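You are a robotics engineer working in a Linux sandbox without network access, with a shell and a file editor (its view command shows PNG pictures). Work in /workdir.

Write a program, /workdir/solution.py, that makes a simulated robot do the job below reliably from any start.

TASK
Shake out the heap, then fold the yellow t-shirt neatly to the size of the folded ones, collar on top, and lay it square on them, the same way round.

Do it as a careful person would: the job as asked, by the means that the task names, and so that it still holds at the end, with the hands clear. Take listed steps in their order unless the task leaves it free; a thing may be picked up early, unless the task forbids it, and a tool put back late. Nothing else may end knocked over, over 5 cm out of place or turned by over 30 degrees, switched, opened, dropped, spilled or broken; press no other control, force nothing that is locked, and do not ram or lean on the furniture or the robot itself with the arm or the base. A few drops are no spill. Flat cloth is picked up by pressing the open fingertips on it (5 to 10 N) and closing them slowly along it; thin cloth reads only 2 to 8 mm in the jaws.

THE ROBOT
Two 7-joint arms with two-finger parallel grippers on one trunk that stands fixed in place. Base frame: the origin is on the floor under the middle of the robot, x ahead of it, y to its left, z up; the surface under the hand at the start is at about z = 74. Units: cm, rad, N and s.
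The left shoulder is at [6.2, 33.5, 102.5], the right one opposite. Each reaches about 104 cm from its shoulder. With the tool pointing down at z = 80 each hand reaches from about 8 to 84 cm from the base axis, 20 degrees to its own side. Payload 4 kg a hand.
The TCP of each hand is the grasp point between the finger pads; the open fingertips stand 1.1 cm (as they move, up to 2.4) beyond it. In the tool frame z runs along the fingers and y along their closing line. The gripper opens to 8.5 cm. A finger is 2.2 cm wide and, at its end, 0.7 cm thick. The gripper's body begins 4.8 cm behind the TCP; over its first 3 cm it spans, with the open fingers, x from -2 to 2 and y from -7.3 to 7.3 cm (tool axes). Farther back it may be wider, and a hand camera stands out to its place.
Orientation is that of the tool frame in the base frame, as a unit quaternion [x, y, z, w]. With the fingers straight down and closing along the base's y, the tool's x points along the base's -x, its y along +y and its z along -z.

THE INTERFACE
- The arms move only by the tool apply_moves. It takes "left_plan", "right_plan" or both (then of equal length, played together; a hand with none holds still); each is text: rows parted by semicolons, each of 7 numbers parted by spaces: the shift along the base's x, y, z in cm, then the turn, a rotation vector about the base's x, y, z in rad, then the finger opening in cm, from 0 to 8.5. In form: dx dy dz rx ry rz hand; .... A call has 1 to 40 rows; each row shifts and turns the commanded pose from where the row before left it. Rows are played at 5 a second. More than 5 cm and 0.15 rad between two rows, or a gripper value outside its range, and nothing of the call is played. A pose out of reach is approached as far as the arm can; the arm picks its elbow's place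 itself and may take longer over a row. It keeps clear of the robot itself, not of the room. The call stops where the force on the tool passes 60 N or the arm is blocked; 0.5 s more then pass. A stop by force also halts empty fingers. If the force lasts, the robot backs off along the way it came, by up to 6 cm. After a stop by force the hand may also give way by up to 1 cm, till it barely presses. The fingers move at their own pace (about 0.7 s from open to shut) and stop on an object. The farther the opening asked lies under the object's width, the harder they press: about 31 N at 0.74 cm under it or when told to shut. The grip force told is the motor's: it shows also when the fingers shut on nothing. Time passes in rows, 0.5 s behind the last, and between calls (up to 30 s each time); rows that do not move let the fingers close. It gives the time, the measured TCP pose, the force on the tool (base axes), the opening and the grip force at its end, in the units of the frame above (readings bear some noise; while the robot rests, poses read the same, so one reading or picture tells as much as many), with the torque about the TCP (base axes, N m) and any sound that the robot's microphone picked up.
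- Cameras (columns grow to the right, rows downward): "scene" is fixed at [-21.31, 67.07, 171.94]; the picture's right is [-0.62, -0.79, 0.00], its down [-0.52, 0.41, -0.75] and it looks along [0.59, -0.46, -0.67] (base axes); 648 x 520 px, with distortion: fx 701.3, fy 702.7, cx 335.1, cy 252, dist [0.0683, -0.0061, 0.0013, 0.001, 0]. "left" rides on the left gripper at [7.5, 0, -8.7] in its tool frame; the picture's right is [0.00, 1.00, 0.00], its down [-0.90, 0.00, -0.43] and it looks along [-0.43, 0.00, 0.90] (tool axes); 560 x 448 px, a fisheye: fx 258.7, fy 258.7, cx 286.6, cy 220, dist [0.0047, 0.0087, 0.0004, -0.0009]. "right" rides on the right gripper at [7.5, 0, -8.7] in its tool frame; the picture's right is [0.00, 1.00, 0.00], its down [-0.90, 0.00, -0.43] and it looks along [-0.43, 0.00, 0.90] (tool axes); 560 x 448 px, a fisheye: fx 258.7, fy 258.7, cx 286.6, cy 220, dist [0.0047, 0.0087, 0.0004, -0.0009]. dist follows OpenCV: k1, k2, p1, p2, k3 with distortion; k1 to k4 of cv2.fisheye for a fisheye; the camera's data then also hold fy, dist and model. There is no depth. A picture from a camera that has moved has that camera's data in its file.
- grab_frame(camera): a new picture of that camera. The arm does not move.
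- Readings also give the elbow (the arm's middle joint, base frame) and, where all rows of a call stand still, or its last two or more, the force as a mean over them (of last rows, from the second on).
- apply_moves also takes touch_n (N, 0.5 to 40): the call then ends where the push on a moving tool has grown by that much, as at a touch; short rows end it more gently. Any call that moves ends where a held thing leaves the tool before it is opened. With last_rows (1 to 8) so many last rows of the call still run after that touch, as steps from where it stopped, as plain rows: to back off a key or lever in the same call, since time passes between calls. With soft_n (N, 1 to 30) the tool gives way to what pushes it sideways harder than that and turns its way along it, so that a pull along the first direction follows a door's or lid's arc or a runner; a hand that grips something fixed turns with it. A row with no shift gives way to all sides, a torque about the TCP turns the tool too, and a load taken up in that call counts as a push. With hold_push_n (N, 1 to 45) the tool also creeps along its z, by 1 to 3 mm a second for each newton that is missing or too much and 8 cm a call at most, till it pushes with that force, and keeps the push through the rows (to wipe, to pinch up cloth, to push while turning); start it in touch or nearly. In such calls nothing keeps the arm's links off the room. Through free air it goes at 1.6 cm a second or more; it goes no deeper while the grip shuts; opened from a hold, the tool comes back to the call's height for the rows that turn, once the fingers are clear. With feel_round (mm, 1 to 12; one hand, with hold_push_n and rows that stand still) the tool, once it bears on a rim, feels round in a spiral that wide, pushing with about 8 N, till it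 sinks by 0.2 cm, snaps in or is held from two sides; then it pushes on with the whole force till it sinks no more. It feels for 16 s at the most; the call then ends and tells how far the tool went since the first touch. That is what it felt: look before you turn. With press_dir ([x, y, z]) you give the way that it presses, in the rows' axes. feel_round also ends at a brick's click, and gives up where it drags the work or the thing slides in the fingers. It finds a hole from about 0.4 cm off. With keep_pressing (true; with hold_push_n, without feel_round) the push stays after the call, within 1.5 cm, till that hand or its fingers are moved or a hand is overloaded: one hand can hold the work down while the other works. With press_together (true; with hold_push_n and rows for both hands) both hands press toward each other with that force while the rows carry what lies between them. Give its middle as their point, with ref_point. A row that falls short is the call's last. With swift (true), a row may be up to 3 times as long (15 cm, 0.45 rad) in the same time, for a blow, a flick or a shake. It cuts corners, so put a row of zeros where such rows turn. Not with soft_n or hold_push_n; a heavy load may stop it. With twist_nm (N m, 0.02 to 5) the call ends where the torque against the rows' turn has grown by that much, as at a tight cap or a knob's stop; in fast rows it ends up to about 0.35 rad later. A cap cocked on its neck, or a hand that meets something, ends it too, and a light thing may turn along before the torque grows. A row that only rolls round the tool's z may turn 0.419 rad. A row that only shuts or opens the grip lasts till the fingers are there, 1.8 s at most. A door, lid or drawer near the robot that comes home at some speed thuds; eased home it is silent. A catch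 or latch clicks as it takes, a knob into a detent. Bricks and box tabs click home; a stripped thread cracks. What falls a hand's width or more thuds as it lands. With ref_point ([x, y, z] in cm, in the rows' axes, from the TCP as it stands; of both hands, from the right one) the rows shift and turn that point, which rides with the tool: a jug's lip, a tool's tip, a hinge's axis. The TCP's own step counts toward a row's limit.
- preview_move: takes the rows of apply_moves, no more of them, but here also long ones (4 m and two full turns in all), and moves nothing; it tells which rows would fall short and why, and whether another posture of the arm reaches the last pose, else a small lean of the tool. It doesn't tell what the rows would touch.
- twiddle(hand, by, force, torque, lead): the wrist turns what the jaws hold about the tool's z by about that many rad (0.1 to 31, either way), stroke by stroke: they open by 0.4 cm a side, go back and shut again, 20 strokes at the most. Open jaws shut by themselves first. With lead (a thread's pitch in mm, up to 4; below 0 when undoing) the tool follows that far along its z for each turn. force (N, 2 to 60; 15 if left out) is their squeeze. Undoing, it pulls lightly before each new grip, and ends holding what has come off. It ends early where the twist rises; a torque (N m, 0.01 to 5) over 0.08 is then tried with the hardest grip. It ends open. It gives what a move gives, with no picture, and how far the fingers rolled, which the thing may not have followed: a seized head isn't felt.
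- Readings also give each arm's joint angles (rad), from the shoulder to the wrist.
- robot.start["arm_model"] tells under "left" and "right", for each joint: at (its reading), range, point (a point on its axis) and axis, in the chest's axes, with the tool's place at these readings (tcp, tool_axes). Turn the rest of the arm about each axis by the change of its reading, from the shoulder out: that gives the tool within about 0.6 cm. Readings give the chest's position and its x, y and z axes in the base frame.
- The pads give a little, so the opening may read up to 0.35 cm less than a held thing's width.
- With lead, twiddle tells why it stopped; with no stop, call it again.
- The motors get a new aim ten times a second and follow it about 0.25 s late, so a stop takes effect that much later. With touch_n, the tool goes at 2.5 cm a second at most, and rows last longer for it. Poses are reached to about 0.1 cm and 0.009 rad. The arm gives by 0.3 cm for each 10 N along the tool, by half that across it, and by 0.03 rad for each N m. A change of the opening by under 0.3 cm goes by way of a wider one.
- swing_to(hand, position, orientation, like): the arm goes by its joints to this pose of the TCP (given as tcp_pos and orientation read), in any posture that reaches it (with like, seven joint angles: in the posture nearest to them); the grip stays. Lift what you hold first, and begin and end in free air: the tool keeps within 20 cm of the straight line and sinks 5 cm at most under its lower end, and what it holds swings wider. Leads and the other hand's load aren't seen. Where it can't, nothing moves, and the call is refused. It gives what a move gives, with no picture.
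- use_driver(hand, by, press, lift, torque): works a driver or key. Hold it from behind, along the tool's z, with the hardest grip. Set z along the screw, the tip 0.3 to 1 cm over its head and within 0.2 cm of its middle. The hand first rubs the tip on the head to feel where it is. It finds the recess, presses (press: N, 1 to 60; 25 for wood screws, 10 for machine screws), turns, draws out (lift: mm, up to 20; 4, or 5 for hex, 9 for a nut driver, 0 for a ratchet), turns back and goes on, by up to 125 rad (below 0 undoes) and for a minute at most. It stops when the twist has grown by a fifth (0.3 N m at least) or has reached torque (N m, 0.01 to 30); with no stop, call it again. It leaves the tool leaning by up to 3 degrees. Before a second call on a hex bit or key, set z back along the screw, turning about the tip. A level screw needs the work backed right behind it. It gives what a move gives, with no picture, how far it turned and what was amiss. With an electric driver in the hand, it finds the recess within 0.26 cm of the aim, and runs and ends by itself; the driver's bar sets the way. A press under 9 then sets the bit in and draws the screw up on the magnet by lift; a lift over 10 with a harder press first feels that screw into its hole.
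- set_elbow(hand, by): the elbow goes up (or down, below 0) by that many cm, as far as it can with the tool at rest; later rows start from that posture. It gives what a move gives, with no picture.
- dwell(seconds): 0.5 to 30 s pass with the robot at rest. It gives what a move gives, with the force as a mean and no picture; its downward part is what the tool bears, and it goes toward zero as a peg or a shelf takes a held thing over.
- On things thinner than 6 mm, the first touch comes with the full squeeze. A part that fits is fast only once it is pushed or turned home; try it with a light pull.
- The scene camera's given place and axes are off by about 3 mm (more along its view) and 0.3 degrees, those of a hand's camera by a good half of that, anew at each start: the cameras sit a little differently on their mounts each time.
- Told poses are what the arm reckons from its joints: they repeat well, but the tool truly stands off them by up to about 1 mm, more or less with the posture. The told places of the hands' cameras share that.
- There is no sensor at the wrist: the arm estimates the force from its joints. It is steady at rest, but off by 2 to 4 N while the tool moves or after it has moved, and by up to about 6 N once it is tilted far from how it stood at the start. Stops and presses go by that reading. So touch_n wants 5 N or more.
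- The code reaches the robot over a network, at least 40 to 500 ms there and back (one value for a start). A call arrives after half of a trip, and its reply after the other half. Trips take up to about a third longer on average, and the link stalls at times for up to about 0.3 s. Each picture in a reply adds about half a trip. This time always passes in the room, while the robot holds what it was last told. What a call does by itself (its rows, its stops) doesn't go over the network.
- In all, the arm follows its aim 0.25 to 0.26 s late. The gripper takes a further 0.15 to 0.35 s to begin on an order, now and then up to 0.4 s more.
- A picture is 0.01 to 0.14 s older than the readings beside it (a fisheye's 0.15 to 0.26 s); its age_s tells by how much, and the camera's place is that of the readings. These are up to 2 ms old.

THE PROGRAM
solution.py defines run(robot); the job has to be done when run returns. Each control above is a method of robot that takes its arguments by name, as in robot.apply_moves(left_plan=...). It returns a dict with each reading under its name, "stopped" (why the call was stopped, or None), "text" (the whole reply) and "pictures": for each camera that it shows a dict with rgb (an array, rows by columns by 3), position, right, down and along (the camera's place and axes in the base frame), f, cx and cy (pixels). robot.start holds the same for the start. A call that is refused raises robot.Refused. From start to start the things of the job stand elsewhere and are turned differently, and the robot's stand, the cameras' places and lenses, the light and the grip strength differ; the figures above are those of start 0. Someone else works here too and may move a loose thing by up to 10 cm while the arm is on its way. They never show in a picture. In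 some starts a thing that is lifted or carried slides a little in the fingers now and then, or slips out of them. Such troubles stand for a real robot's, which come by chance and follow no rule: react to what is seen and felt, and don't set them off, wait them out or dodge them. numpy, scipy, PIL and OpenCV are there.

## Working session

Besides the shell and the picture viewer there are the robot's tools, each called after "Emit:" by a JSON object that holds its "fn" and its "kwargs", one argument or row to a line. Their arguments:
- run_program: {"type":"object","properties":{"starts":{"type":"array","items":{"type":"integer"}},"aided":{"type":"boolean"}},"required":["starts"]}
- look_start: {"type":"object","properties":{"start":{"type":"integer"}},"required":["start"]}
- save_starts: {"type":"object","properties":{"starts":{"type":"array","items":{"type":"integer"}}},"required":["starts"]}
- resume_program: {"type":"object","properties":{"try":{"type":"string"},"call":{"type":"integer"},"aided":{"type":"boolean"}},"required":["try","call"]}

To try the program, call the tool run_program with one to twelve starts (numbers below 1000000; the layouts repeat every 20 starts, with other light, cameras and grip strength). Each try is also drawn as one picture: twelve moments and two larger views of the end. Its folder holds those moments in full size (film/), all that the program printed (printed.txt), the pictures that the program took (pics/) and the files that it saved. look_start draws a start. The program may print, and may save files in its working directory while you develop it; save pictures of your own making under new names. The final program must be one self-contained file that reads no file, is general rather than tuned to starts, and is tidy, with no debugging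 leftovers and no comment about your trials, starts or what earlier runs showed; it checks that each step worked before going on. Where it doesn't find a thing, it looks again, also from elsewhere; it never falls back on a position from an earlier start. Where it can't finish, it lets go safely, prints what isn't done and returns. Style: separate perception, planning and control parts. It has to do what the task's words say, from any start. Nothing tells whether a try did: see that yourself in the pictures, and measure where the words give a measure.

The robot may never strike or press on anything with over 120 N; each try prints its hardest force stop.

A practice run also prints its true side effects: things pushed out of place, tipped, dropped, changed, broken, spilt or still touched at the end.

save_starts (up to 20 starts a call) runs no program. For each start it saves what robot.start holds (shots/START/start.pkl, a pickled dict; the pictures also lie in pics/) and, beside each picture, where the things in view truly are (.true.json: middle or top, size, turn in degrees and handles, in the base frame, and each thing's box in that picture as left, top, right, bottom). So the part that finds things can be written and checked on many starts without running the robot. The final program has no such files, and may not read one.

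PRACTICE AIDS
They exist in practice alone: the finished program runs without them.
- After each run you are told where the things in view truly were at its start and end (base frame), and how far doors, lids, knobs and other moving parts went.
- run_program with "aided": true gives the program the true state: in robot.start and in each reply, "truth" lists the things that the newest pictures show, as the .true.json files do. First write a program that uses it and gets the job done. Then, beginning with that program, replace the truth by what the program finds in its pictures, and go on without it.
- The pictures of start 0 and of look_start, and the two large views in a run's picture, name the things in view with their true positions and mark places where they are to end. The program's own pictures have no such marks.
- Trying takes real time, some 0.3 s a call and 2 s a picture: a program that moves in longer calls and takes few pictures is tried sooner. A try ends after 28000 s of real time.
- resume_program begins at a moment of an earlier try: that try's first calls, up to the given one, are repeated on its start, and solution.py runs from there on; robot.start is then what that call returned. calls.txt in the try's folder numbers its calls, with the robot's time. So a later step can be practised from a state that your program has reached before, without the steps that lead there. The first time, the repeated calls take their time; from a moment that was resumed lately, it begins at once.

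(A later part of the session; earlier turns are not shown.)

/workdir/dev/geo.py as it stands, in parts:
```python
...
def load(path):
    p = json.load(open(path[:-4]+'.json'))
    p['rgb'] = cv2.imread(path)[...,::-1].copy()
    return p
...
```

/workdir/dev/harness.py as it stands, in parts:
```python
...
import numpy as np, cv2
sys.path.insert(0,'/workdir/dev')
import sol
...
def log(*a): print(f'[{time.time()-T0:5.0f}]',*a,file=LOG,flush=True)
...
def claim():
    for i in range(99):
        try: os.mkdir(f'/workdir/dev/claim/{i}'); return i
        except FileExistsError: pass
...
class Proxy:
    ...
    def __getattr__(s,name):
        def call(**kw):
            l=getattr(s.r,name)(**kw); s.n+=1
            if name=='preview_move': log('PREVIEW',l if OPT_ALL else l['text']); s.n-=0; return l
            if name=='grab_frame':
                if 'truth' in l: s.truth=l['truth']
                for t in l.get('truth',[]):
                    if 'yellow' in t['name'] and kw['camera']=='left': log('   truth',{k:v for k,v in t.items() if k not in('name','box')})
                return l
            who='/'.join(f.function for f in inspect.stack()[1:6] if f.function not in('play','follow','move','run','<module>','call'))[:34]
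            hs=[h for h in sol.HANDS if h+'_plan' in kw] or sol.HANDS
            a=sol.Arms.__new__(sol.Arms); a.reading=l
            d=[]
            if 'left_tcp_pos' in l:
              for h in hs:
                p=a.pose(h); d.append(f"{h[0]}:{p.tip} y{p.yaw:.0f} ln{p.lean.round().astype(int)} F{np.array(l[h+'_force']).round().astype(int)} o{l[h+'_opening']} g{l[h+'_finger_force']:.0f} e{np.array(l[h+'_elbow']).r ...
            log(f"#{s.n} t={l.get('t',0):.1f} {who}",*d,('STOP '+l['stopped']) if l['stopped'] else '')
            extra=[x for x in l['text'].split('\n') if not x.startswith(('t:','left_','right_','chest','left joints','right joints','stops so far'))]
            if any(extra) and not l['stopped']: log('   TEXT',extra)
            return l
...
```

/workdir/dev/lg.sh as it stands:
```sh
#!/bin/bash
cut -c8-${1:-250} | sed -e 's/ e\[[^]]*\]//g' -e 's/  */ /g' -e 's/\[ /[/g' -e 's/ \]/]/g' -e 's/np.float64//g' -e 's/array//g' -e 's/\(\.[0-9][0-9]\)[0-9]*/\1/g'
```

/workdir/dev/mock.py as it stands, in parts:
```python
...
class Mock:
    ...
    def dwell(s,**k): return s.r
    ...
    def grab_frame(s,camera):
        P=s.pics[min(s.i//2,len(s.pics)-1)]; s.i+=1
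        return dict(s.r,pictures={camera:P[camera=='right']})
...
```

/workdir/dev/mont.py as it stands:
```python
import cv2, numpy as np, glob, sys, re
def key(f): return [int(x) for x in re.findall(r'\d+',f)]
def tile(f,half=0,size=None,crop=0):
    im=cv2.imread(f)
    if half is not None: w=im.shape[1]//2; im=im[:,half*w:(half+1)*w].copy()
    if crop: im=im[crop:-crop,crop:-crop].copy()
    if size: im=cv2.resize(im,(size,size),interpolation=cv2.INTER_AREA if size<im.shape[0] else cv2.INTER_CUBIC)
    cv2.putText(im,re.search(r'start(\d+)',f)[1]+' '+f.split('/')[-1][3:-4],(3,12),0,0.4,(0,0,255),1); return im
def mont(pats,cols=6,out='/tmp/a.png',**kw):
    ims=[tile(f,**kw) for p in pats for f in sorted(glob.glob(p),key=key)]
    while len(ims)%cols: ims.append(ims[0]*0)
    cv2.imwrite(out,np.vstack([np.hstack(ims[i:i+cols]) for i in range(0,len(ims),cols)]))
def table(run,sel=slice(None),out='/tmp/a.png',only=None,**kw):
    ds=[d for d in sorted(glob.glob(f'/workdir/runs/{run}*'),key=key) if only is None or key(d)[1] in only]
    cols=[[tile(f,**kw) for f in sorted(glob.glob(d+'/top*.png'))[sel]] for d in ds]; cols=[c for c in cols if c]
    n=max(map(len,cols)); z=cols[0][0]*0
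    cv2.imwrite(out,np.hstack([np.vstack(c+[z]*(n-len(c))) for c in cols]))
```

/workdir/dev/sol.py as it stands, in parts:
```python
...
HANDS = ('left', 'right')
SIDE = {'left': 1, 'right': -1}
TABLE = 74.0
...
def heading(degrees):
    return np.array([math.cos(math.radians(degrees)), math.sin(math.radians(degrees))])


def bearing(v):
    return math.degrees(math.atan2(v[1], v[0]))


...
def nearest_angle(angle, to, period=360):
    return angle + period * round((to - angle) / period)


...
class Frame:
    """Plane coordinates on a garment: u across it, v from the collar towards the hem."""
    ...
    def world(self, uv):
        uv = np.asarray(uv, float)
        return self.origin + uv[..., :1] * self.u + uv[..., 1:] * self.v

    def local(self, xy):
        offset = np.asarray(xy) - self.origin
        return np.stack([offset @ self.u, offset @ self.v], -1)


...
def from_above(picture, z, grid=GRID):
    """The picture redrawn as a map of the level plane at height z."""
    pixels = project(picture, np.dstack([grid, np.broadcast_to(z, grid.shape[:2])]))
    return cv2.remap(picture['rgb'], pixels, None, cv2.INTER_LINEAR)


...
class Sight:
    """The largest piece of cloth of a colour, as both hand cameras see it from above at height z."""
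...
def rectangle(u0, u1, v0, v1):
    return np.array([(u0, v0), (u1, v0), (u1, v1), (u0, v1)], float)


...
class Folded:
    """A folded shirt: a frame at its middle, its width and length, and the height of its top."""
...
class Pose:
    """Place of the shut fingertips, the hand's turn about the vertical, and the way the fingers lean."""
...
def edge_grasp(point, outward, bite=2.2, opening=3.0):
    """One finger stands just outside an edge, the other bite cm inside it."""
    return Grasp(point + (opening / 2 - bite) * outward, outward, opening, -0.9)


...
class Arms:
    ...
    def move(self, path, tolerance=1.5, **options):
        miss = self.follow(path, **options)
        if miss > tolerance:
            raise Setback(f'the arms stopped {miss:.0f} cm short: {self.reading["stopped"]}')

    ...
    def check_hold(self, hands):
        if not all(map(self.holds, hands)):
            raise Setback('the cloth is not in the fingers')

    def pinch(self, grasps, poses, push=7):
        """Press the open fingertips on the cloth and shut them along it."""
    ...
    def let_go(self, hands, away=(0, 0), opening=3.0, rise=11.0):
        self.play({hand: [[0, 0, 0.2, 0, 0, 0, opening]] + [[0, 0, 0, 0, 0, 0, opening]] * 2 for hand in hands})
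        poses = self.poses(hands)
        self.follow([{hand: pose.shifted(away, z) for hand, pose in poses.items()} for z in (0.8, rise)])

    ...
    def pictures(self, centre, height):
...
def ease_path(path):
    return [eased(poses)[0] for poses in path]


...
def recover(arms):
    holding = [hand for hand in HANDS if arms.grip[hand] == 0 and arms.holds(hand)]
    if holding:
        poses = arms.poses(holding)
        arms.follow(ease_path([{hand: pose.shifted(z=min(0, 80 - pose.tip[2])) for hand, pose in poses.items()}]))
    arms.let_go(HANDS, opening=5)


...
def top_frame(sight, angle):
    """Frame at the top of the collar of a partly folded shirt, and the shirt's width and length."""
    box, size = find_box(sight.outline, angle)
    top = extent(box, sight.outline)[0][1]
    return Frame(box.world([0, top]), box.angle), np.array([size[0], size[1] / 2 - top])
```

```bash
cd /workdir/runs; ls -l --time-style=full-iso 008*/log.txt 009*/log.txt 010*/log.txt 008*/solution.py 009*/solution.py | cut -c30-; grep PREVIEW 008*/log.txt | cut -c1-900; for r in 008 009 010; do grep 'pinch\|TEXT\|SETB\|STOP\|bundle' $r*/log.txt | tail -4 | ../dev/lg.sh 200; done; cd ../dev; python3 -c "
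from mont import *
import cv2,glob,numpy as np
rows=[]
for r in ('008','009','010'):
    d=glob.glob(f'/workdir/runs/{r}*')[0]
    t=[tile(f,size=260,crop=40) for f in sorted(glob.glob(d+'/top*.png'))][-2:]
    fs=sorted(glob.glob(d+'/film/*.png'))[-7:-2]
    rows.append(np.hstack(t+[cv2.resize(cv2.imread(f),(290,260)) for f in fs]))
cv2.imwrite('/tmp/a.png',np.vstack(rows))
"
```

```text
 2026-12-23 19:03:14.869976983 +0000 008_start19/log.txt
 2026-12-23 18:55:25.465917169 +0000 008_start19/solution.py
 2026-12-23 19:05:56.045984689 +0000 009_start19/log.txt
 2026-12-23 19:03:38.181558231 +0000 009_start19/solution.py
 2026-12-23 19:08:53.849993189 +0000 010_start19/log.txt
[  361] PREVIEW {'stopped': None, 'text': 'left hand would fall short: row 2, 3 (row 2: the arm would meet the other arm; short by 9.1 cm and 0.0 rad; no clear posture reaches the last pose from here)', 'left hand would fall short': 'row 2, 3 (row 2: the arm would meet the other arm; short by 9.1 cm and 0.0 rad; no clear posture reaches the last pose from here)', 'truth': [{'name': 'yellow t-shirt', 'centre': [46.0, 17.6, 74.8], 'corners': [[37.5, -1.2, 74.7], [54.6, -1.4, 74.4], [54.1, 33.9, 75.2], [38.3, 34.7, 74.7]], 'top_z': 77.6, 'own_corners': [[52.2, -2.1, 76.5], [39.4, -1.7, 75.3], [40.0, 26.5, 75.9], [49.8, 25.2, 75.5]], 'lies_open': 0.54, 'neck': [45.8, 35.0, 74.2]}], 'pictures': {}}
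[  362] PREVIEW {'stopped': None, 'text': 'every row is in reach', 'every row is in reach': '', 'truth': [{'name': 'yellow t-shirt', 'centre': [46.0, 17.6, 74.8], 'corners': [[37.5, -1.2, 74.7], [54.6, -1.4, 74.4], [54.1, 33.9, 75.2], [38.3, 34.7, 74.7]], 'top_z': 77.6, 'own_corners': [[52.2, -2.1, 76.5], [39.4, -1.7, 75.3], [40.0, 26.5, 75.9], [49.8, 25.2, 75.5]], 'lies_open': 0.54, 'neck': [45.8, 35.0, 74.2]}], 'pictures': {}}
 #7 t=117.6 pinch l:[51.9 34.3 87.1] y-210 ln[-12 7] F[-2 0 -2] o4.0 g0 r:[39.1 34.1 87.1] y-180 ln[18 0] F[0 0 -2] o4.03 g0 
 #8 t=119.2 pinch l:[52.1 34.3 74.3] y-210 ln[-12 7] F[-3 2 2] o4.0 g0 r:[39.1 34.1 74.3] y-179 ln[18 0] F[0 0 0] o4.03 g0 
 #9 t=120.8 pinch/_run_code l:[52. 34.3 74.3] y-209 ln[-12 7] F[-3 1 9] o4.03 g2 r:[39.3 34.2 74.2] y-179 ln[18 0] F[-3 -1 6] o4.09 g2 
 #10 t=122.5 pinch/_run_code l:[51.6 33.5 74.5] y-209 ln[-12 7] F[-2 0 8] o0.2 g44 r:[39.5 33.4 74.4] y-179 ln[19 0] F[0 2 6] o0.29 g44 
 #17 t=136.2 pinch l:[52. 34.4 87.] y-211 ln[-12 7] F[-1 1 0] o4.0 g0 r:[39.2 34.2 87.3] y-181 ln[18 0] F[0 0 -1] o4.03 g0 
 #18 t=137.8 pinch l:[52.1 34.5 74.6] y-211 ln[-12 7] F[-1 0 5] o4.03 g1 r:[39.2 34.1 74.7] y-181 ln[18 -1] F[0 -1 4] o4.09 g1 
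 #19 t=139.4 pinch/_run_code l:[52.1 34.5 74.5] y-211 ln[-12 7] F[-1 -1 8] o4.03 g2 r:[39.2 34.1 74.6] y-181 ln[18 -1] F[-2 -2 8] o4.09 g2 
 #20 t=141.1 pinch/_run_code l:[51.7 33.8 74.6] y-211 ln[-12 7] F[-2 1 7] o0.32 g44 r:[39.2 33.4 74.8] y-181 ln[18 0] F[-1 1 6] o0.36 g44 
 #17 t=135.1 pinch l:[53.7 18.8 87.1] y-272 ln[0 -15] F[1 -2 -1] o4.0 g0 r:[38.9 18.4 87.3] y-182 ln[20 0] F[1 1 -2] o4.03 g0 
 #18 t=136.8 pinch l:[53.7 18.6 74.8] y-272 ln[0 -15] F[-2 1 12] o4.03 g2 r:[38.8 18.5 74.6] y-182 ln[20 0] F[0 -1 2] o4.03 g0 
 #19 t=138.4 pinch/_run_code l:[53.7 18.6 74.9] y-272 ln[0 -15] F[-2 -1 9] o4.03 g2 r:[38.9 18.7 74.4] y-182 ln[20 1] F[-1 -1 6] o4.12 g1 
 #20 t=140.5 pinch/_run_code l:[52.8 18.7 75.] y-272 ln[0 -15] F[-4 -1 8] o0.36 g44 r:[39. 19.6 74.7] y-182 ln[20 0] F[-2 -2 8] o0.68 g28 
```

View /tmp/a.png

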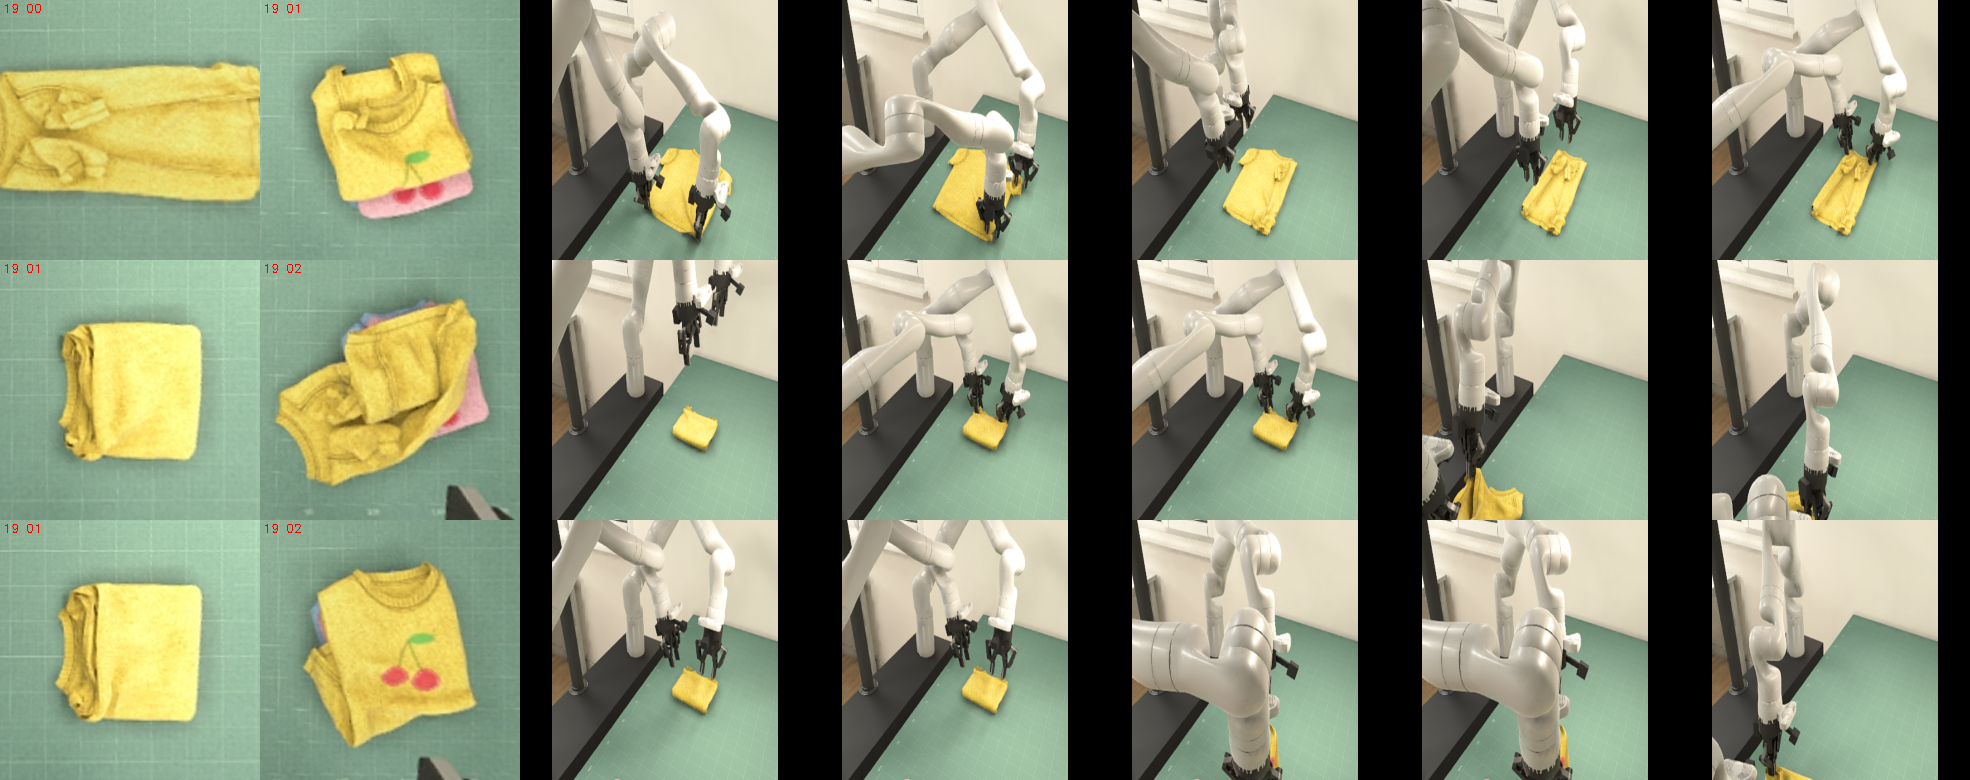

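```bash
cd /workdir/runs; head -3 010*/calls.txt; sed -n '12,18p;60,68p' 010*/calls.txt; grep truth 010*/log.txt | cut -c1-400; sed -n '/#20/,$p' 010*/log.txt | cut -c8-250 | grep '#'
```

```text
1 3.9 s apply_moves
2 4.2 s grab_frame
3 4.7 s grab_frame
12 36.6 s apply_moves
13 40.8 s apply_moves
14 42.2 s apply_moves
15 43.9 s apply_moves
16 46.0 s apply_moves
17 46.4 s grab_frame
18 46.9 s grab_frame
60 125.7 s apply_moves
61 127.1 s apply_moves
62 129.0 s apply_moves
63 131.1 s apply_moves
64 131.4 s grab_frame
65 131.9 s grab_frame
66 135.1 s apply_moves
67 136.8 s apply_moves
68 138.4 s apply_moves
[    0] variant 2 2 ['stopped', 'text', 't', 'left_tcp_pos', 'left_orientation', 'left_force', 'left_moment', 'left_opening', 'left_finger_force', 'left_joint angles', 'left_elbow', 'right_tcp_pos', 'right_orientation', 'right_force', 'right_moment', 'right_opening', 'right_finger_force', 'right_joint angles', 'right_elbow', 'chest position', 'chest axes', 'taken', 'truth', 'pictures', 'arm_model'
[    1] PREVIEW {'stopped': None, 'text': 'left hand would fall short: row 2, 3 (row 2: the arm would meet the other arm; short by 9.1 cm and 0.0 rad; no clear posture reaches the last pose from here)', 'left hand would fall short': 'row 2, 3 (row 2: the arm would meet the other arm; short by 9.1 cm and 0.0 rad; no clear posture reaches the last pose from here)', 'truth': [{'name': 'yellow t-shirt
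[    2] PREVIEW {'stopped': None, 'text': 'every row is in reach', 'every row is in reach': '', 'truth': [{'name': 'yellow t-shirt', 'centre': [46.0, 17.6, 74.8], 'corners': [[37.5, -1.2, 74.7], [54.6, -1.4, 74.4], [54.1, 33.9, 75.2], [38.3, 34.7, 74.7]], 'top_z': 77.6, 'own_corners': [[52.2, -2.1, 76.5], [39.4, -1.7, 75.3], [40.0, 26.5, 75.9], [49.8, 25.2, 75.5]], 'lies_open': 0.54, 'neck': [45.8
[    3]    truth {'centre': [46.0, 17.6, 74.8], 'corners': [[37.5, -1.2, 74.7], [54.6, -1.4, 74.4], [54.1, 33.9, 75.2], [38.3, 34.7, 74.7]], 'top_z': 77.6, 'own_corners': [[52.2, -2.1, 76.5], [39.4, -1.7, 75.3], [40.0, 26.5, 75.9], [49.8, 25.2, 75.5]], 'lies_open': 0.54, 'neck': [45.8, 35.0, 74.2]}
[   51]    truth {'centre': [46.0, 25.1, 75.4], 'corners': [[37.1, 32.9, 75.9], [37.8, 17.5, 74.7], [54.8, 17.2, 74.8], [54.3, 34.0, 75.7]], 'top_z': 77.7, 'own_corners': [[51.2, 34.7, 74.9], [39.1, 33.6, 76.4], [40.1, 26.7, 75.3], [49.8, 25.1, 75.7]], 'lies_open': 0.28, 'neck': [45.9, 34.8, 74.2]}
[  150]    truth {'centre': [44.2, -27.8, 79.2], 'corners': [[32.7, -21.4, 79.5], [38.4, -38.5, 80.3], [57.6, -33.1, 77.8], [53.2, -17.5, 78.9]], 'top_z': 81.7, 'own_corners': [[44.4, -17.2, 76.1], [53.1, -33.7, 78.7], [47.8, -33.1, 79.4], [48.3, -21.6, 79.3]], 'lies_open': 0.34, 'neck': [56.1, -28.5, 78.2]}
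 #20 t=140.5 pinch/_run_code l:[52.8 18.7 75. ] y-272 ln[  0 -15] F[-4 -1  8] o0.36 g44 e[ 36  40 131] r:[39.  19.6 74.7] y-182 ln[20  0] F[-2 -2  8] o0.68 g28 e[ 22  -3 127] 
 #21 t=146.6  l:[ 59.3 -16.6  99.2] y-165 ln[ 12 -16] F[-2 -1 -1] o0.36 g44 e[ 30  14 132] r:[ 63.  -30.5  98.8] y-75 ln[-5 16] F[-3  2 -2] o0.59 g25 e[ 36 -48 128] 
 #22 t=148.7  l:[ 58.4 -17.1  93.5] y-165 ln[  8 -13] F[-2 -2 -2] o0.36 g44 e[ 31  12 129] r:[ 62.1 -30.5  93.5] y-75 ln[-6 17] F[-1  0 -1] o0.59 g25 e[ 36 -51 126] 
 #23 t=150.6  l:[ 48.8 -19.7  88.5] y-165 ln[  3 -10] F[-2 -3 -1] o0.36 g44 e[ 28  10 129] r:[ 52.3 -33.1  88.5] y-75 ln[-5 20] F[-1  0 -1] o0.59 g25 e[ 28 -58 128] 
 #24 t=152.8  l:[ 40.1 -22.   84. ] y-165 ln[ 2 -9] F[ 0 -2 -2] o0.36 g44 e[ 24   8 131] r:[ 43.7 -35.3  84.1] y-75 ln[-5 20] F[ 0  1 -1] o0.59 g25 e[ 22 -61 129] 
 #25 t=154.1  l:[ 36.7 -22.9  80.2] y-165 ln[  3 -10] F[-1 -1 -1] o0.36 g43 e[ 23   6 130] r:[ 40.3 -36.3  80.2] y-75 ln[-5 20] F[1 3 0] o0.59 g25 e[ 21 -62 129] 
 #26 t=155.1  l:[ 35.8 -23.1  79.5] y-165 ln[  2 -10] F[-3 -2  1] o0.36 g44 e[ 23   6 130] r:[ 39.3 -36.6  79.4] y-75 ln[-5 20] F[2 0 1] o0.59 g25 e[ 21 -63 128] 
 #27 t=156.5 let_go/_run_code l:[ 35.7 -23.1  79.5] y-165 ln[  2 -10] F[-2  0 -3] o3.53 g0 e[ 23   6 130] r:[ 39.3 -36.7  79.5] y-75 ln[-5 20] F[0 0 0] o3.53 g0 e[ 21 -63 128] 
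 #28 t=158.3 let_go l:[ 34.2 -23.5  90.6] y-165 ln[  2 -10] F[-1  1 -1] o3.56 g0 e[ 20   9 134] r:[ 37.8 -37.   90.6] y-75 ln[-5 20] F[-2  1 -2] o3.53 g0 e[ 14 -60 133] 
 #29 t=161.6 pictures l:[ 47.8  -9.9 110. ] y-180 ln[ 6 -7] F[-2  0 -1] o8.51 g0 e[ 23  17 137] r:[ 47.7 -38.  109.8] y-180 ln[0 0] F[ 1  0 -1] o8.51 g0 e[ 16 -37 143] 
```

```bash
cd /workdir/dev; python3 - <<'E'
s=open('harness.py').read()
s=s.replace(""" e{np.array(l[h+'_elbow']).round().astype(int)}")""",""" e{np.array(l[h+'_elbow']).round().astype(int)} q{l[h+'_joint angles'][0]:.1f},{l[h+'_joint angles'][6]:.1f}")""")
s=s.replace("log('   truth',{k:v for k,v in t.items() if k not in('name','box')})","log('   truth',*[t[k] for k in ('centre','top_z','corners','own_corners','neck')])")
open('harness.py','w').write(s)
E
rm -rf claim; mkdir claim
cat > /workdir/solution.py <<'E'
import sys
sys.path.insert(0,'/workdir/dev')
from harness import *
from sol import *
A=np.array
def run(robot):
    k=claim(); bite,w=[(3.2,4),(2.2,3),(4.4,5.2)][k%3]; log('variant',k)
    R=Proxy(robot); R.start=R.dwell(seconds=.5); arms=Arms(R)
    pile=Folded(Frame(A([45.8,-27.9]),195),A([17.8,19.6]),78.05)
    try:
        sight=Sight([R.grab_frame(camera=h)['pictures'][h] for h in HANDS],TABLE+1); B,size=top_frame(sight,-90); log('bundle',B,size)
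        L=size[1]; P=pile.frame; turn=nearest_angle(P.angle-B.angle-180,90)
        edge=B.local(sight.outline)
        grasps={h:edge_grasp(B.world([SIDE[h]*6.6,edge[abs(edge[:,0]-SIDE[h]*6.6)<1,1].max()]),heading(B.angle-(12 if h=='left' else 0)),bite,w) for h in HANDS}
        yaws={h:nearest_angle(bearing(g.closing)-90,-190,180) for h,g in grasps.items()}
        leans={'left':14*heading(yaws['left']),'right':-20*heading(yaws['right'])}
        poses={h:Pose([*g.point,TABLE],yaws[h],leans[h]) for h,g in grasps.items()}
        arms.pinch(grasps,poses,push=9); hands=HANDS; arms.check_hold(HANDS)
        start=arms.poses(hands); hang=L-1.5
        F=Frame(B.world([0,L-bite+.6]),B.angle)
        def at(c,share,z,lean=(0,0)):
            G=Frame(A(c,float),B.angle+share*turn)
            return {h:Pose([*G.world([F.local(p.tip[:2])[0]+.15*SIDE[h],0]),z],p.yaw+share*turn,lean) for h,p in start.items()}
        on=lambda s,z,lean=0: at(P.world([0,-s]),1,pile.z+z,-lean*P.v)
        mid=B.world([0,L/2]); H=pile.size[1]/2+.2
        path=[at((F.origin+mid)/2,0,TABLE+10),at(mid,0,TABLE+hang+4),at([52,5],.5,pile.z+hang+5),on(16,hang+4)]
        lay=[on(15,hang-2),on(5,hang-7),on(-4,6),on(-H+3,2.2),on(-H+2,1.3)]; away=1.5*P.v
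        arms.move(ease_path(path),tolerance=3); arms.check_hold(hands)
        arms.move(ease_path(lay),step=3)
        arms.let_go(hands,away=away,opening=3.5)
    except Setback as e:
        log('SETBACK',e); recover(arms)
    Sight(arms.pictures(pile.frame.origin+[0,4],36),pile.z+1)
E
```

```text
(no output)
```

Emit:
{"fn": "resume_program", "kwargs": {
  "try": "010_start19",
  "call": 65,
  "aided": true
}}

```text
start 19: the program ran to its end; ended at 159 s after 14 calls; force stops 0; side effects: none; picture: runs/011_start19/film.png
truly, at the start (base frame, cm): yellow t-shirt middle [44.8, 12.4, 77.4], its own corners (two of the hem, then the upper outer ends) [[35.2, 9.3, 74.3], [44.4, 8.9, 74.1], [51.7, 5.2, 74.4], [41.4, 22.0, 74.1]], the middle of its top edge [54.3, 16.5, 75.1], 23% lying open; folded pink t-shirt middle [45.8, -28.0, 77.0], turned -75.0 degrees; folded blue t-shirt middle [46.2, -27.0, 75.0], turned -78.0 degrees
truly, at the end (base frame, cm): yellow t-shirt middle [43.7, -27.8, 79.3], its own corners (two of the hem, then the upper outer ends) [[49.3, -19.3, 78.6], [53.1, -33.5, 79.0], [48.4, -32.7, 79.6], [43.3, -24.0, 79.0]], the middle of its top edge [53.9, -24.7, 78.2], 30% lying open; folded pink t-shirt middle [45.8, -28.0, 77.0], turned -75.0 degrees; folded blue t-shirt middle [46.2, -27.0, 75.0], turned -78.0 degrees
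```

Emit:
{"fn": "resume_program", "kwargs": {
  "try": "010_start19",
  "call": 65,
  "aided": true
}}

```text
start 19: the program ran to its end; ended at 164 s after 15 calls; force stops 0; side effects: none; picture: runs/012_start19/film.png
truly, at the start (base frame, cm): yellow t-shirt middle [44.8, 12.4, 77.4], its own corners (two of the hem, then the upper outer ends) [[35.2, 9.3, 74.3], [44.4, 8.9, 74.1], [51.7, 5.2, 74.4], [41.4, 22.0, 74.1]], the middle of its top edge [54.3, 16.5, 75.1], 23% lying open; folded pink t-shirt middle [45.8, -28.0, 77.0], turned -75.0 degrees; folded blue t-shirt middle [46.2, -27.0, 75.0], turned -78.0 degrees
truly, at the end (base frame, cm): yellow t-shirt middle [44.7, -27.5, 79.3], its own corners (two of the hem, then the upper outer ends) [[50.4, -18.0, 78.6], [54.3, -35.7, 78.8], [49.3, -33.2, 79.7], [44.7, -23.2, 78.9]], the middle of its top edge [54.8, -24.6, 78.2], 32% lying open; folded pink t-shirt middle [45.8, -28.0, 77.0], turned -75.0 degrees; folded blue t-shirt middle [46.2, -27.0, 75.0], turned -78.0 degrees
```

Emit:
{"fn": "resume_program", "kwargs": {
  "try": "010_start19",
  "call": 65,
  "aided": true
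}}

```text
start 19: the program ran to its end; ended at 167 s after 15 calls; force stops 0; side effects: none; picture: runs/013_start19/film.png
truly, at the start (base frame, cm): yellow t-shirt middle [44.8, 12.4, 77.4], its own corners (two of the hem, then the upper outer ends) [[35.2, 9.3, 74.3], [44.4, 8.9, 74.1], [51.7, 5.2, 74.4], [41.4, 22.0, 74.1]], the middle of its top edge [54.3, 16.5, 75.1], 23% lying open; folded pink t-shirt middle [45.8, -28.0, 77.0], turned -75.0 degrees; folded blue t-shirt middle [46.2, -27.0, 75.0], turned -78.0 degrees
truly, at the end (base frame, cm): yellow t-shirt middle [43.2, -28.2, 79.4], its own corners (two of the hem, then the upper outer ends) [[49.5, -21.5, 78.7], [52.4, -33.6, 78.9], [46.9, -33.2, 79.0], [43.0, -24.1, 79.2]], the middle of its top edge [53.3, -25.5, 78.2], 29% lying open; folded pink t-shirt middle [45.8, -28.0, 77.0], turned -75.0 degrees; folded blue t-shirt middle [46.2, -27.0, 75.0], turned -78.0 degrees
```

```bash
cd /workdir/runs; for r in 011 012 013; do echo == $r; sed -n '/pinch\/_run/,$p' $r*/log.txt | grep -v 'let_go\|pictures\|sight' | ../dev/lg.sh 330; done; cat > ../dev/ends.py <<'E'
import sys,glob,pickle,json,cv2,numpy as np,re
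sys.path.insert(0,'/workdir/dev'); import sol
def truth(st):
    return [t for t in json.load(open(sorted(glob.glob(f'/workdir/shots/{st%20}/pics/*scene*.true.json'))[0]))['things'] if 'pink' in t['name']][0]
def end(d,n=300,which=(0,1)):
    st=int(re.search(r'start(\d+)',d)[1]); T=truth(st); P,_=pickle.load(open(sorted(glob.glob(d+'/sight*.pkl'))[-1],'rb'))
    F=sol.Frame(np.array(T['centre'][:2]),T['yaw']+270); k=n/32; uv=(np.mgrid[:n,:n][::-1].transpose(1,2,0)-n/2)/k; out=[]
    for i in which:
        v=sol.from_above(P[i],79,F.world(uv))[...,::-1].copy()
        for m,c in((0,(255,0,0)),(2.5,(0,0,255))): cv2.rectangle(v,(int(n/2-(9+m)*k),int(n/2-(9.95+m)*k)),(int(n/2+(9+m)*k),int(n/2+(9.95+m)*k)),c,1)
        cv2.putText(v,d.split('/')[-1].replace('start',''),(3,12),0,.4,(0,0,0),1); out.append(v)
    return out
if __name__=='__main__':
    ds=[d for r in sys.argv[1:] for d in sorted(glob.glob(f'/workdir/runs/{r}*'),key=lambda d:int(d.split('start')[-1]))]
    ims=[v for d in ds for v in end(d,which=(0,1) if len(ds)<=3 else (1,))]
    while len(ims)>6 and len(ims)%6: ims.append(ims[0]*0)
    cv2.imwrite('/tmp/a.png',np.vstack([np.hstack(ims[i:i+6]) for i in range(0,len(ims),6)]))
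E
python3 ../dev/ends.py 011 012 013
```

```text
== 011
 #6 t=139.8 pinch/_run_code l:[52.7 17.9 74.5] y-193 ln[-13 4] F[-2 0 10] o4.03 g2 q0.2,-0.2 r:[39.3 18.9 74.5] y-181 ln[20 0] F[-1 -1 7] o4.12 g2 q1.1,-1.7 
 #7 t=142.0 pinch/_run_code l:[52.9 18.7 74.7] y-193 ln[-13 3] F[0 0 8] o0.68 g43 q0.2,-0.1 r:[39.3 19.7 74.8] y-182 ln[20 0] F[-1 -2 10] o0.72 g28 q1.1,-1.6 
 #8 t=147.1 l:[59.1 -16.8 99.1] y-87 ln[12 -16] F[-1 -1 -1] o0.59 g43 q0.8,-2.3 r:[63. -30.3 98.8] y-75 ln[-2 8] F[-3 3 -2] o0.65 g26 q-0.4,1.5 
 #9 t=150.6 l:[36.4 -22.7 79.5] y-87 ln[-14 -20] F[-1 -4 2] o0.59 g44 q0.8,-2.2 r:[39.9 -36.5 79.4] y-75 ln[1 7] F[0 2 2] o0.65 g25 q-0.9,1.3 
 truth [43.7, -27.8, 79.3] 81.5 [[33.6, -22.2, 80.3], [38.5, -38.3, 80.3], [55.8, -31.9, 78.9], [51.0, -17.7, 78.6]] [[49.3, -19.3, 78.6], [53.1, -33.5, 79.0], [48.4, -32.7, 79.6], [43.3, -24.0, 79.0]] [53.9, -24.7, 78.2]
== 012
 #6 t=140.0 pinch/_run_code l:[52.5 17.4 74.7] y-193 ln[-13 4] F[-2 0 10] o3.01 g1 q0.2,-0.2 r:[39.3 18.3 74.7] y-182 ln[20 0] F[-1 -1 7] o3.08 g1 q1.1,-1.7 
 #7 t=142.7 pinch/_run_code l:[52.9 18.1 74.8] y-193 ln[-13 3] F[0 0 8] o0.59 g18 q0.2,-0.2 r:[39.4 19.2 74.8] y-182 ln[20 0] F[-1 -1 8] o0.43 g44 q1.1,-1.7 
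 #8 t=145.9 pinch/_run_code l:[52.9 18. 75.] y-193 ln[-13 4] F[-2 0 1] o0.49 g44 q0.2,-0.2 
 #9 t=151.1 l:[59.2 -16.6 98.8] y-87 ln[12 -16] F[-1 -1 -2] o0.4 g44 q0.8,-2.2 r:[62.8 -30.2 98.8] y-75 ln[-3 8] F[-1 1 -2] o0.36 g44 q-0.4,1.5 
 #10 t=154.6 l:[36.4 -22.8 79.7] y-87 ln[-15 -20] F[0 -2 4] o0.4 g44 q0.8,-2.2 r:[39.8 -36.3 79.5] y-75 ln[1 8] F[2 1 0] o0.36 g44 q-0.9,1.3 
 truth [44.7, -27.5, 79.3] 81.2 [[34.6, -20.7, 79.6], [39.4, -38.1, 79.7], [54.7, -35.9, 79.9], [52.5, -17.5, 78.9]] [[50.4, -18.0, 78.6], [54.3, -35.7, 78.8], [49.3, -33.2, 79.7], [44.7, -23.2, 78.9]] [54.8, -24.6, 78.2]
== 013
 #6 t=140.0 pinch/_run_code l:[52.8 18.5 74.2] y-193 ln[-14 4] F[-3 1 10] o5.33 g3 q0.2,-0.2 r:[39.3 19.5 74.3] y-182 ln[20 0] F[-2 0 7] o5.27 g2 q1.1,-1.7 
 #7 t=143.0 pinch/_run_code l:[53. 19.3 74.6] y-194 ln[-14 3] F[0 0 8] o0.85 g14 q0.2,-0.1 r:[39.3 20.4 74.7] y-182 ln[20 0] F[0 1 7] o0.85 g16 q1.1,-1.6 
 #8 t=151.3 pinch/_run_code l:[53. 19.2 74.7] y-194 ln[-14 3] F[-1 1 2] o0.76 g22 q0.2,-0.1 r:[39.4 20.4 74.9] y-182 ln[21 0] F[-1 0 0] o0.76 g26 q1.1,-1.6 
 #9 t=156.7 l:[59. -16.8 98.7] y-87 ln[12 -16] F[0 -2 -2] o0.72 g21 q0.8,-2.3 r:[62.9 -30.5 98.6] y-75 ln[-1 8] F[0 3 -2] o0.72 g23 q-0.4,1.5 
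 #10 t=160.1 l:[36.3 -22.7 79.5] y-87 ln[-14 -20] F[0 -1 0] o0.76 g20 q0.8,-2.2 r:[39.8 -36.2 79.4] y-75 ln[1 8] F[1 1 1] o0.72 g24 q-0.9,1.3 
 truth [43.2, -28.2, 79.4] 82.0 [[33.7, -21.1, 80.6], [37.8, -38.0, 80.3], [54.8, -32.9, 78.9], [50.8, -18.3, 78.5]] [[49.5, -21.5, 78.7], [52.4, -33.6, 78.9], [46.9, -33.2, 79.0], [43.0, -24.1, 79.2]] [53.3, -25.5, 78.2]
```

View /tmp/a.png

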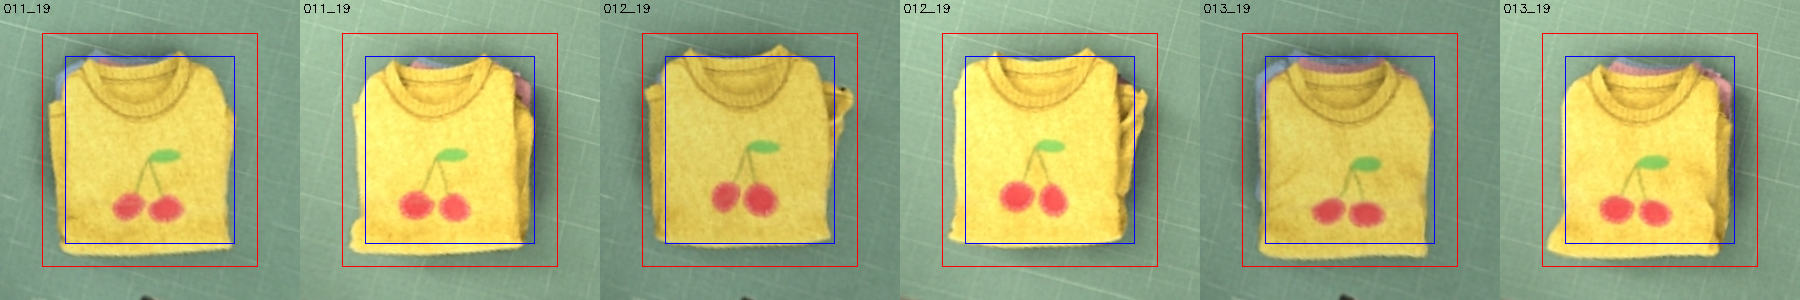

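```bash
cd /workdir/dev; python3 -c "
import pickle,numpy as np;d=pickle.load(open('/workdir/shots/0/start.pkl','rb'))
for h in ('left','right'):
  m=d['arm_model'][h]
  for i in range(7): print(h,i+1,m['at'][i],m['range'][i],m['point'][i],m['axis'][i])
"; cd ../runs; grep -h -A1 -B8 "joint 4" 007_start26/log.txt | grep '#' | tail -4 | cut -c8-230; grep -h -B1 "joint 1" 007_start6/log.txt | cut -c8-230
```

```text
left 1 0.3536 [-3.05433, 3.05433] [6.0, 33.0, -12.84] [0.0, 0.0, -1.0]
left 2 0.32184 [-2.19911, 2.19911] [6.19, 33.5, 0.0] [0.3464, 0.9381, 0.0]
left 3 0.7573 [-3.05433, 3.05433] [12.65, 31.8, 19.96] [0.2968, -0.1096, 0.9486]
left 4 1.5872 [0.03491, 2.53073] [19.12, 28.91, 39.78] [-0.3596, 0.9074, 0.2173]
left 5 -0.22602 [-3.05433, 3.05433] [37.69, 36.83, 34.52] [0.8797, 0.4074, -0.2454]
left 6 1.32331 [-2.04204, 2.04204] [47.01, 41.13, 31.92] [-0.4202, 0.9074, 0.0001]
left 7 -2.70823 [-3.05433, 3.05433] [47.01, 41.11, 15.18] [-0.0005, -0.0001, -1.0]
right 1 0.74665 [-3.05433, 3.05433] [6.0, -33.0, -12.84] [0.0, 0.0, 1.0]
right 2 0.35325 [-2.19911, 2.19911] [6.37, -33.39, 0.0] [-0.6792, 0.7339, 0.0]
right 3 -0.06964 [-3.05433, 3.05433] [12.14, -28.92, 19.74] [-0.2539, -0.235, -0.9382]
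right 4 1.42244 [0.03491, 2.53073] [17.02, -23.54, 39.49] [-0.7255, 0.6878, 0.0241]
right 5 0.02443 [-3.05433, 3.05433] [30.53, -8.22, 35.28] [-0.6702, -0.714, 0.2027]
right 6 1.36624 [-2.04204, 2.04204] [37.61, -0.64, 33.14] [-0.7291, 0.6844, 0.0002]
right 7 2.3253 [-3.05433, 3.05433] [37.6, -0.62, 16.39] [-0.0002, -0.0005, 1.0]
 #28 t=66.0 pictures/look l:[ 48.   30.1 117.9] y-180 ln[2 0] F[ 2 -1 -1] o8.52 g0 e[ 19  20 141] r:[ 48.   2. 118.] y-180 ln[9 8] F[1 0 0] o8.52 g0 e[ 18 -18 140] 
 #31 t=70.2 pinch/lay_by_hem l:[32.9 20.9 87.3] y-177 ln[9 1] F[ 2  0 -1] o3.0 g0 e[  5  18 142] r:[57.1 20.7 90. ] y-13 ln[8 1] F[ 0 -2  0] o3.0 g0 e[ 33  -3 114] 
 #32 t=71.3 let_go/recover l:[32.9 20.9 87.5] y-177 ln[9 1] F[1 0 0] o4.99 g0 e[  5  18 142] r:[57.1 20.7 90.2] y-13 ln[8 1] F[2 0 0] o4.99 g0 e[ 33  -3 115] 
 #33 t=73.0 let_go/recover l:[32.9 20.8 91.6] y-177 ln[9 1] F[2 0 1] o4.99 g0 e[  2  21 143] r:[56.9 20.6 91. ] y-13 ln[8 1] F[1 1 0] o4.99 g0 e[ 33  -4 116] 
 #1 t=3.9 pictures l:[ 45.9   3.8 108. ] y-236 ln[ 3 -3] F[1 1 1] o8.53 g0 e[ 33  34 135] r:[ 45.7 -29.5 109.4] y-135 ln[0 0] F[ 0 -1  0] o8.53 g0 e[ 14 -32 144] 
    TEXT ['left hand out of reach, approached as far as the arm can: row 9 (row 9: joint 1 at its end (1 is at the shoulder); short by 2.4 cm and 0.192 rad)']
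```

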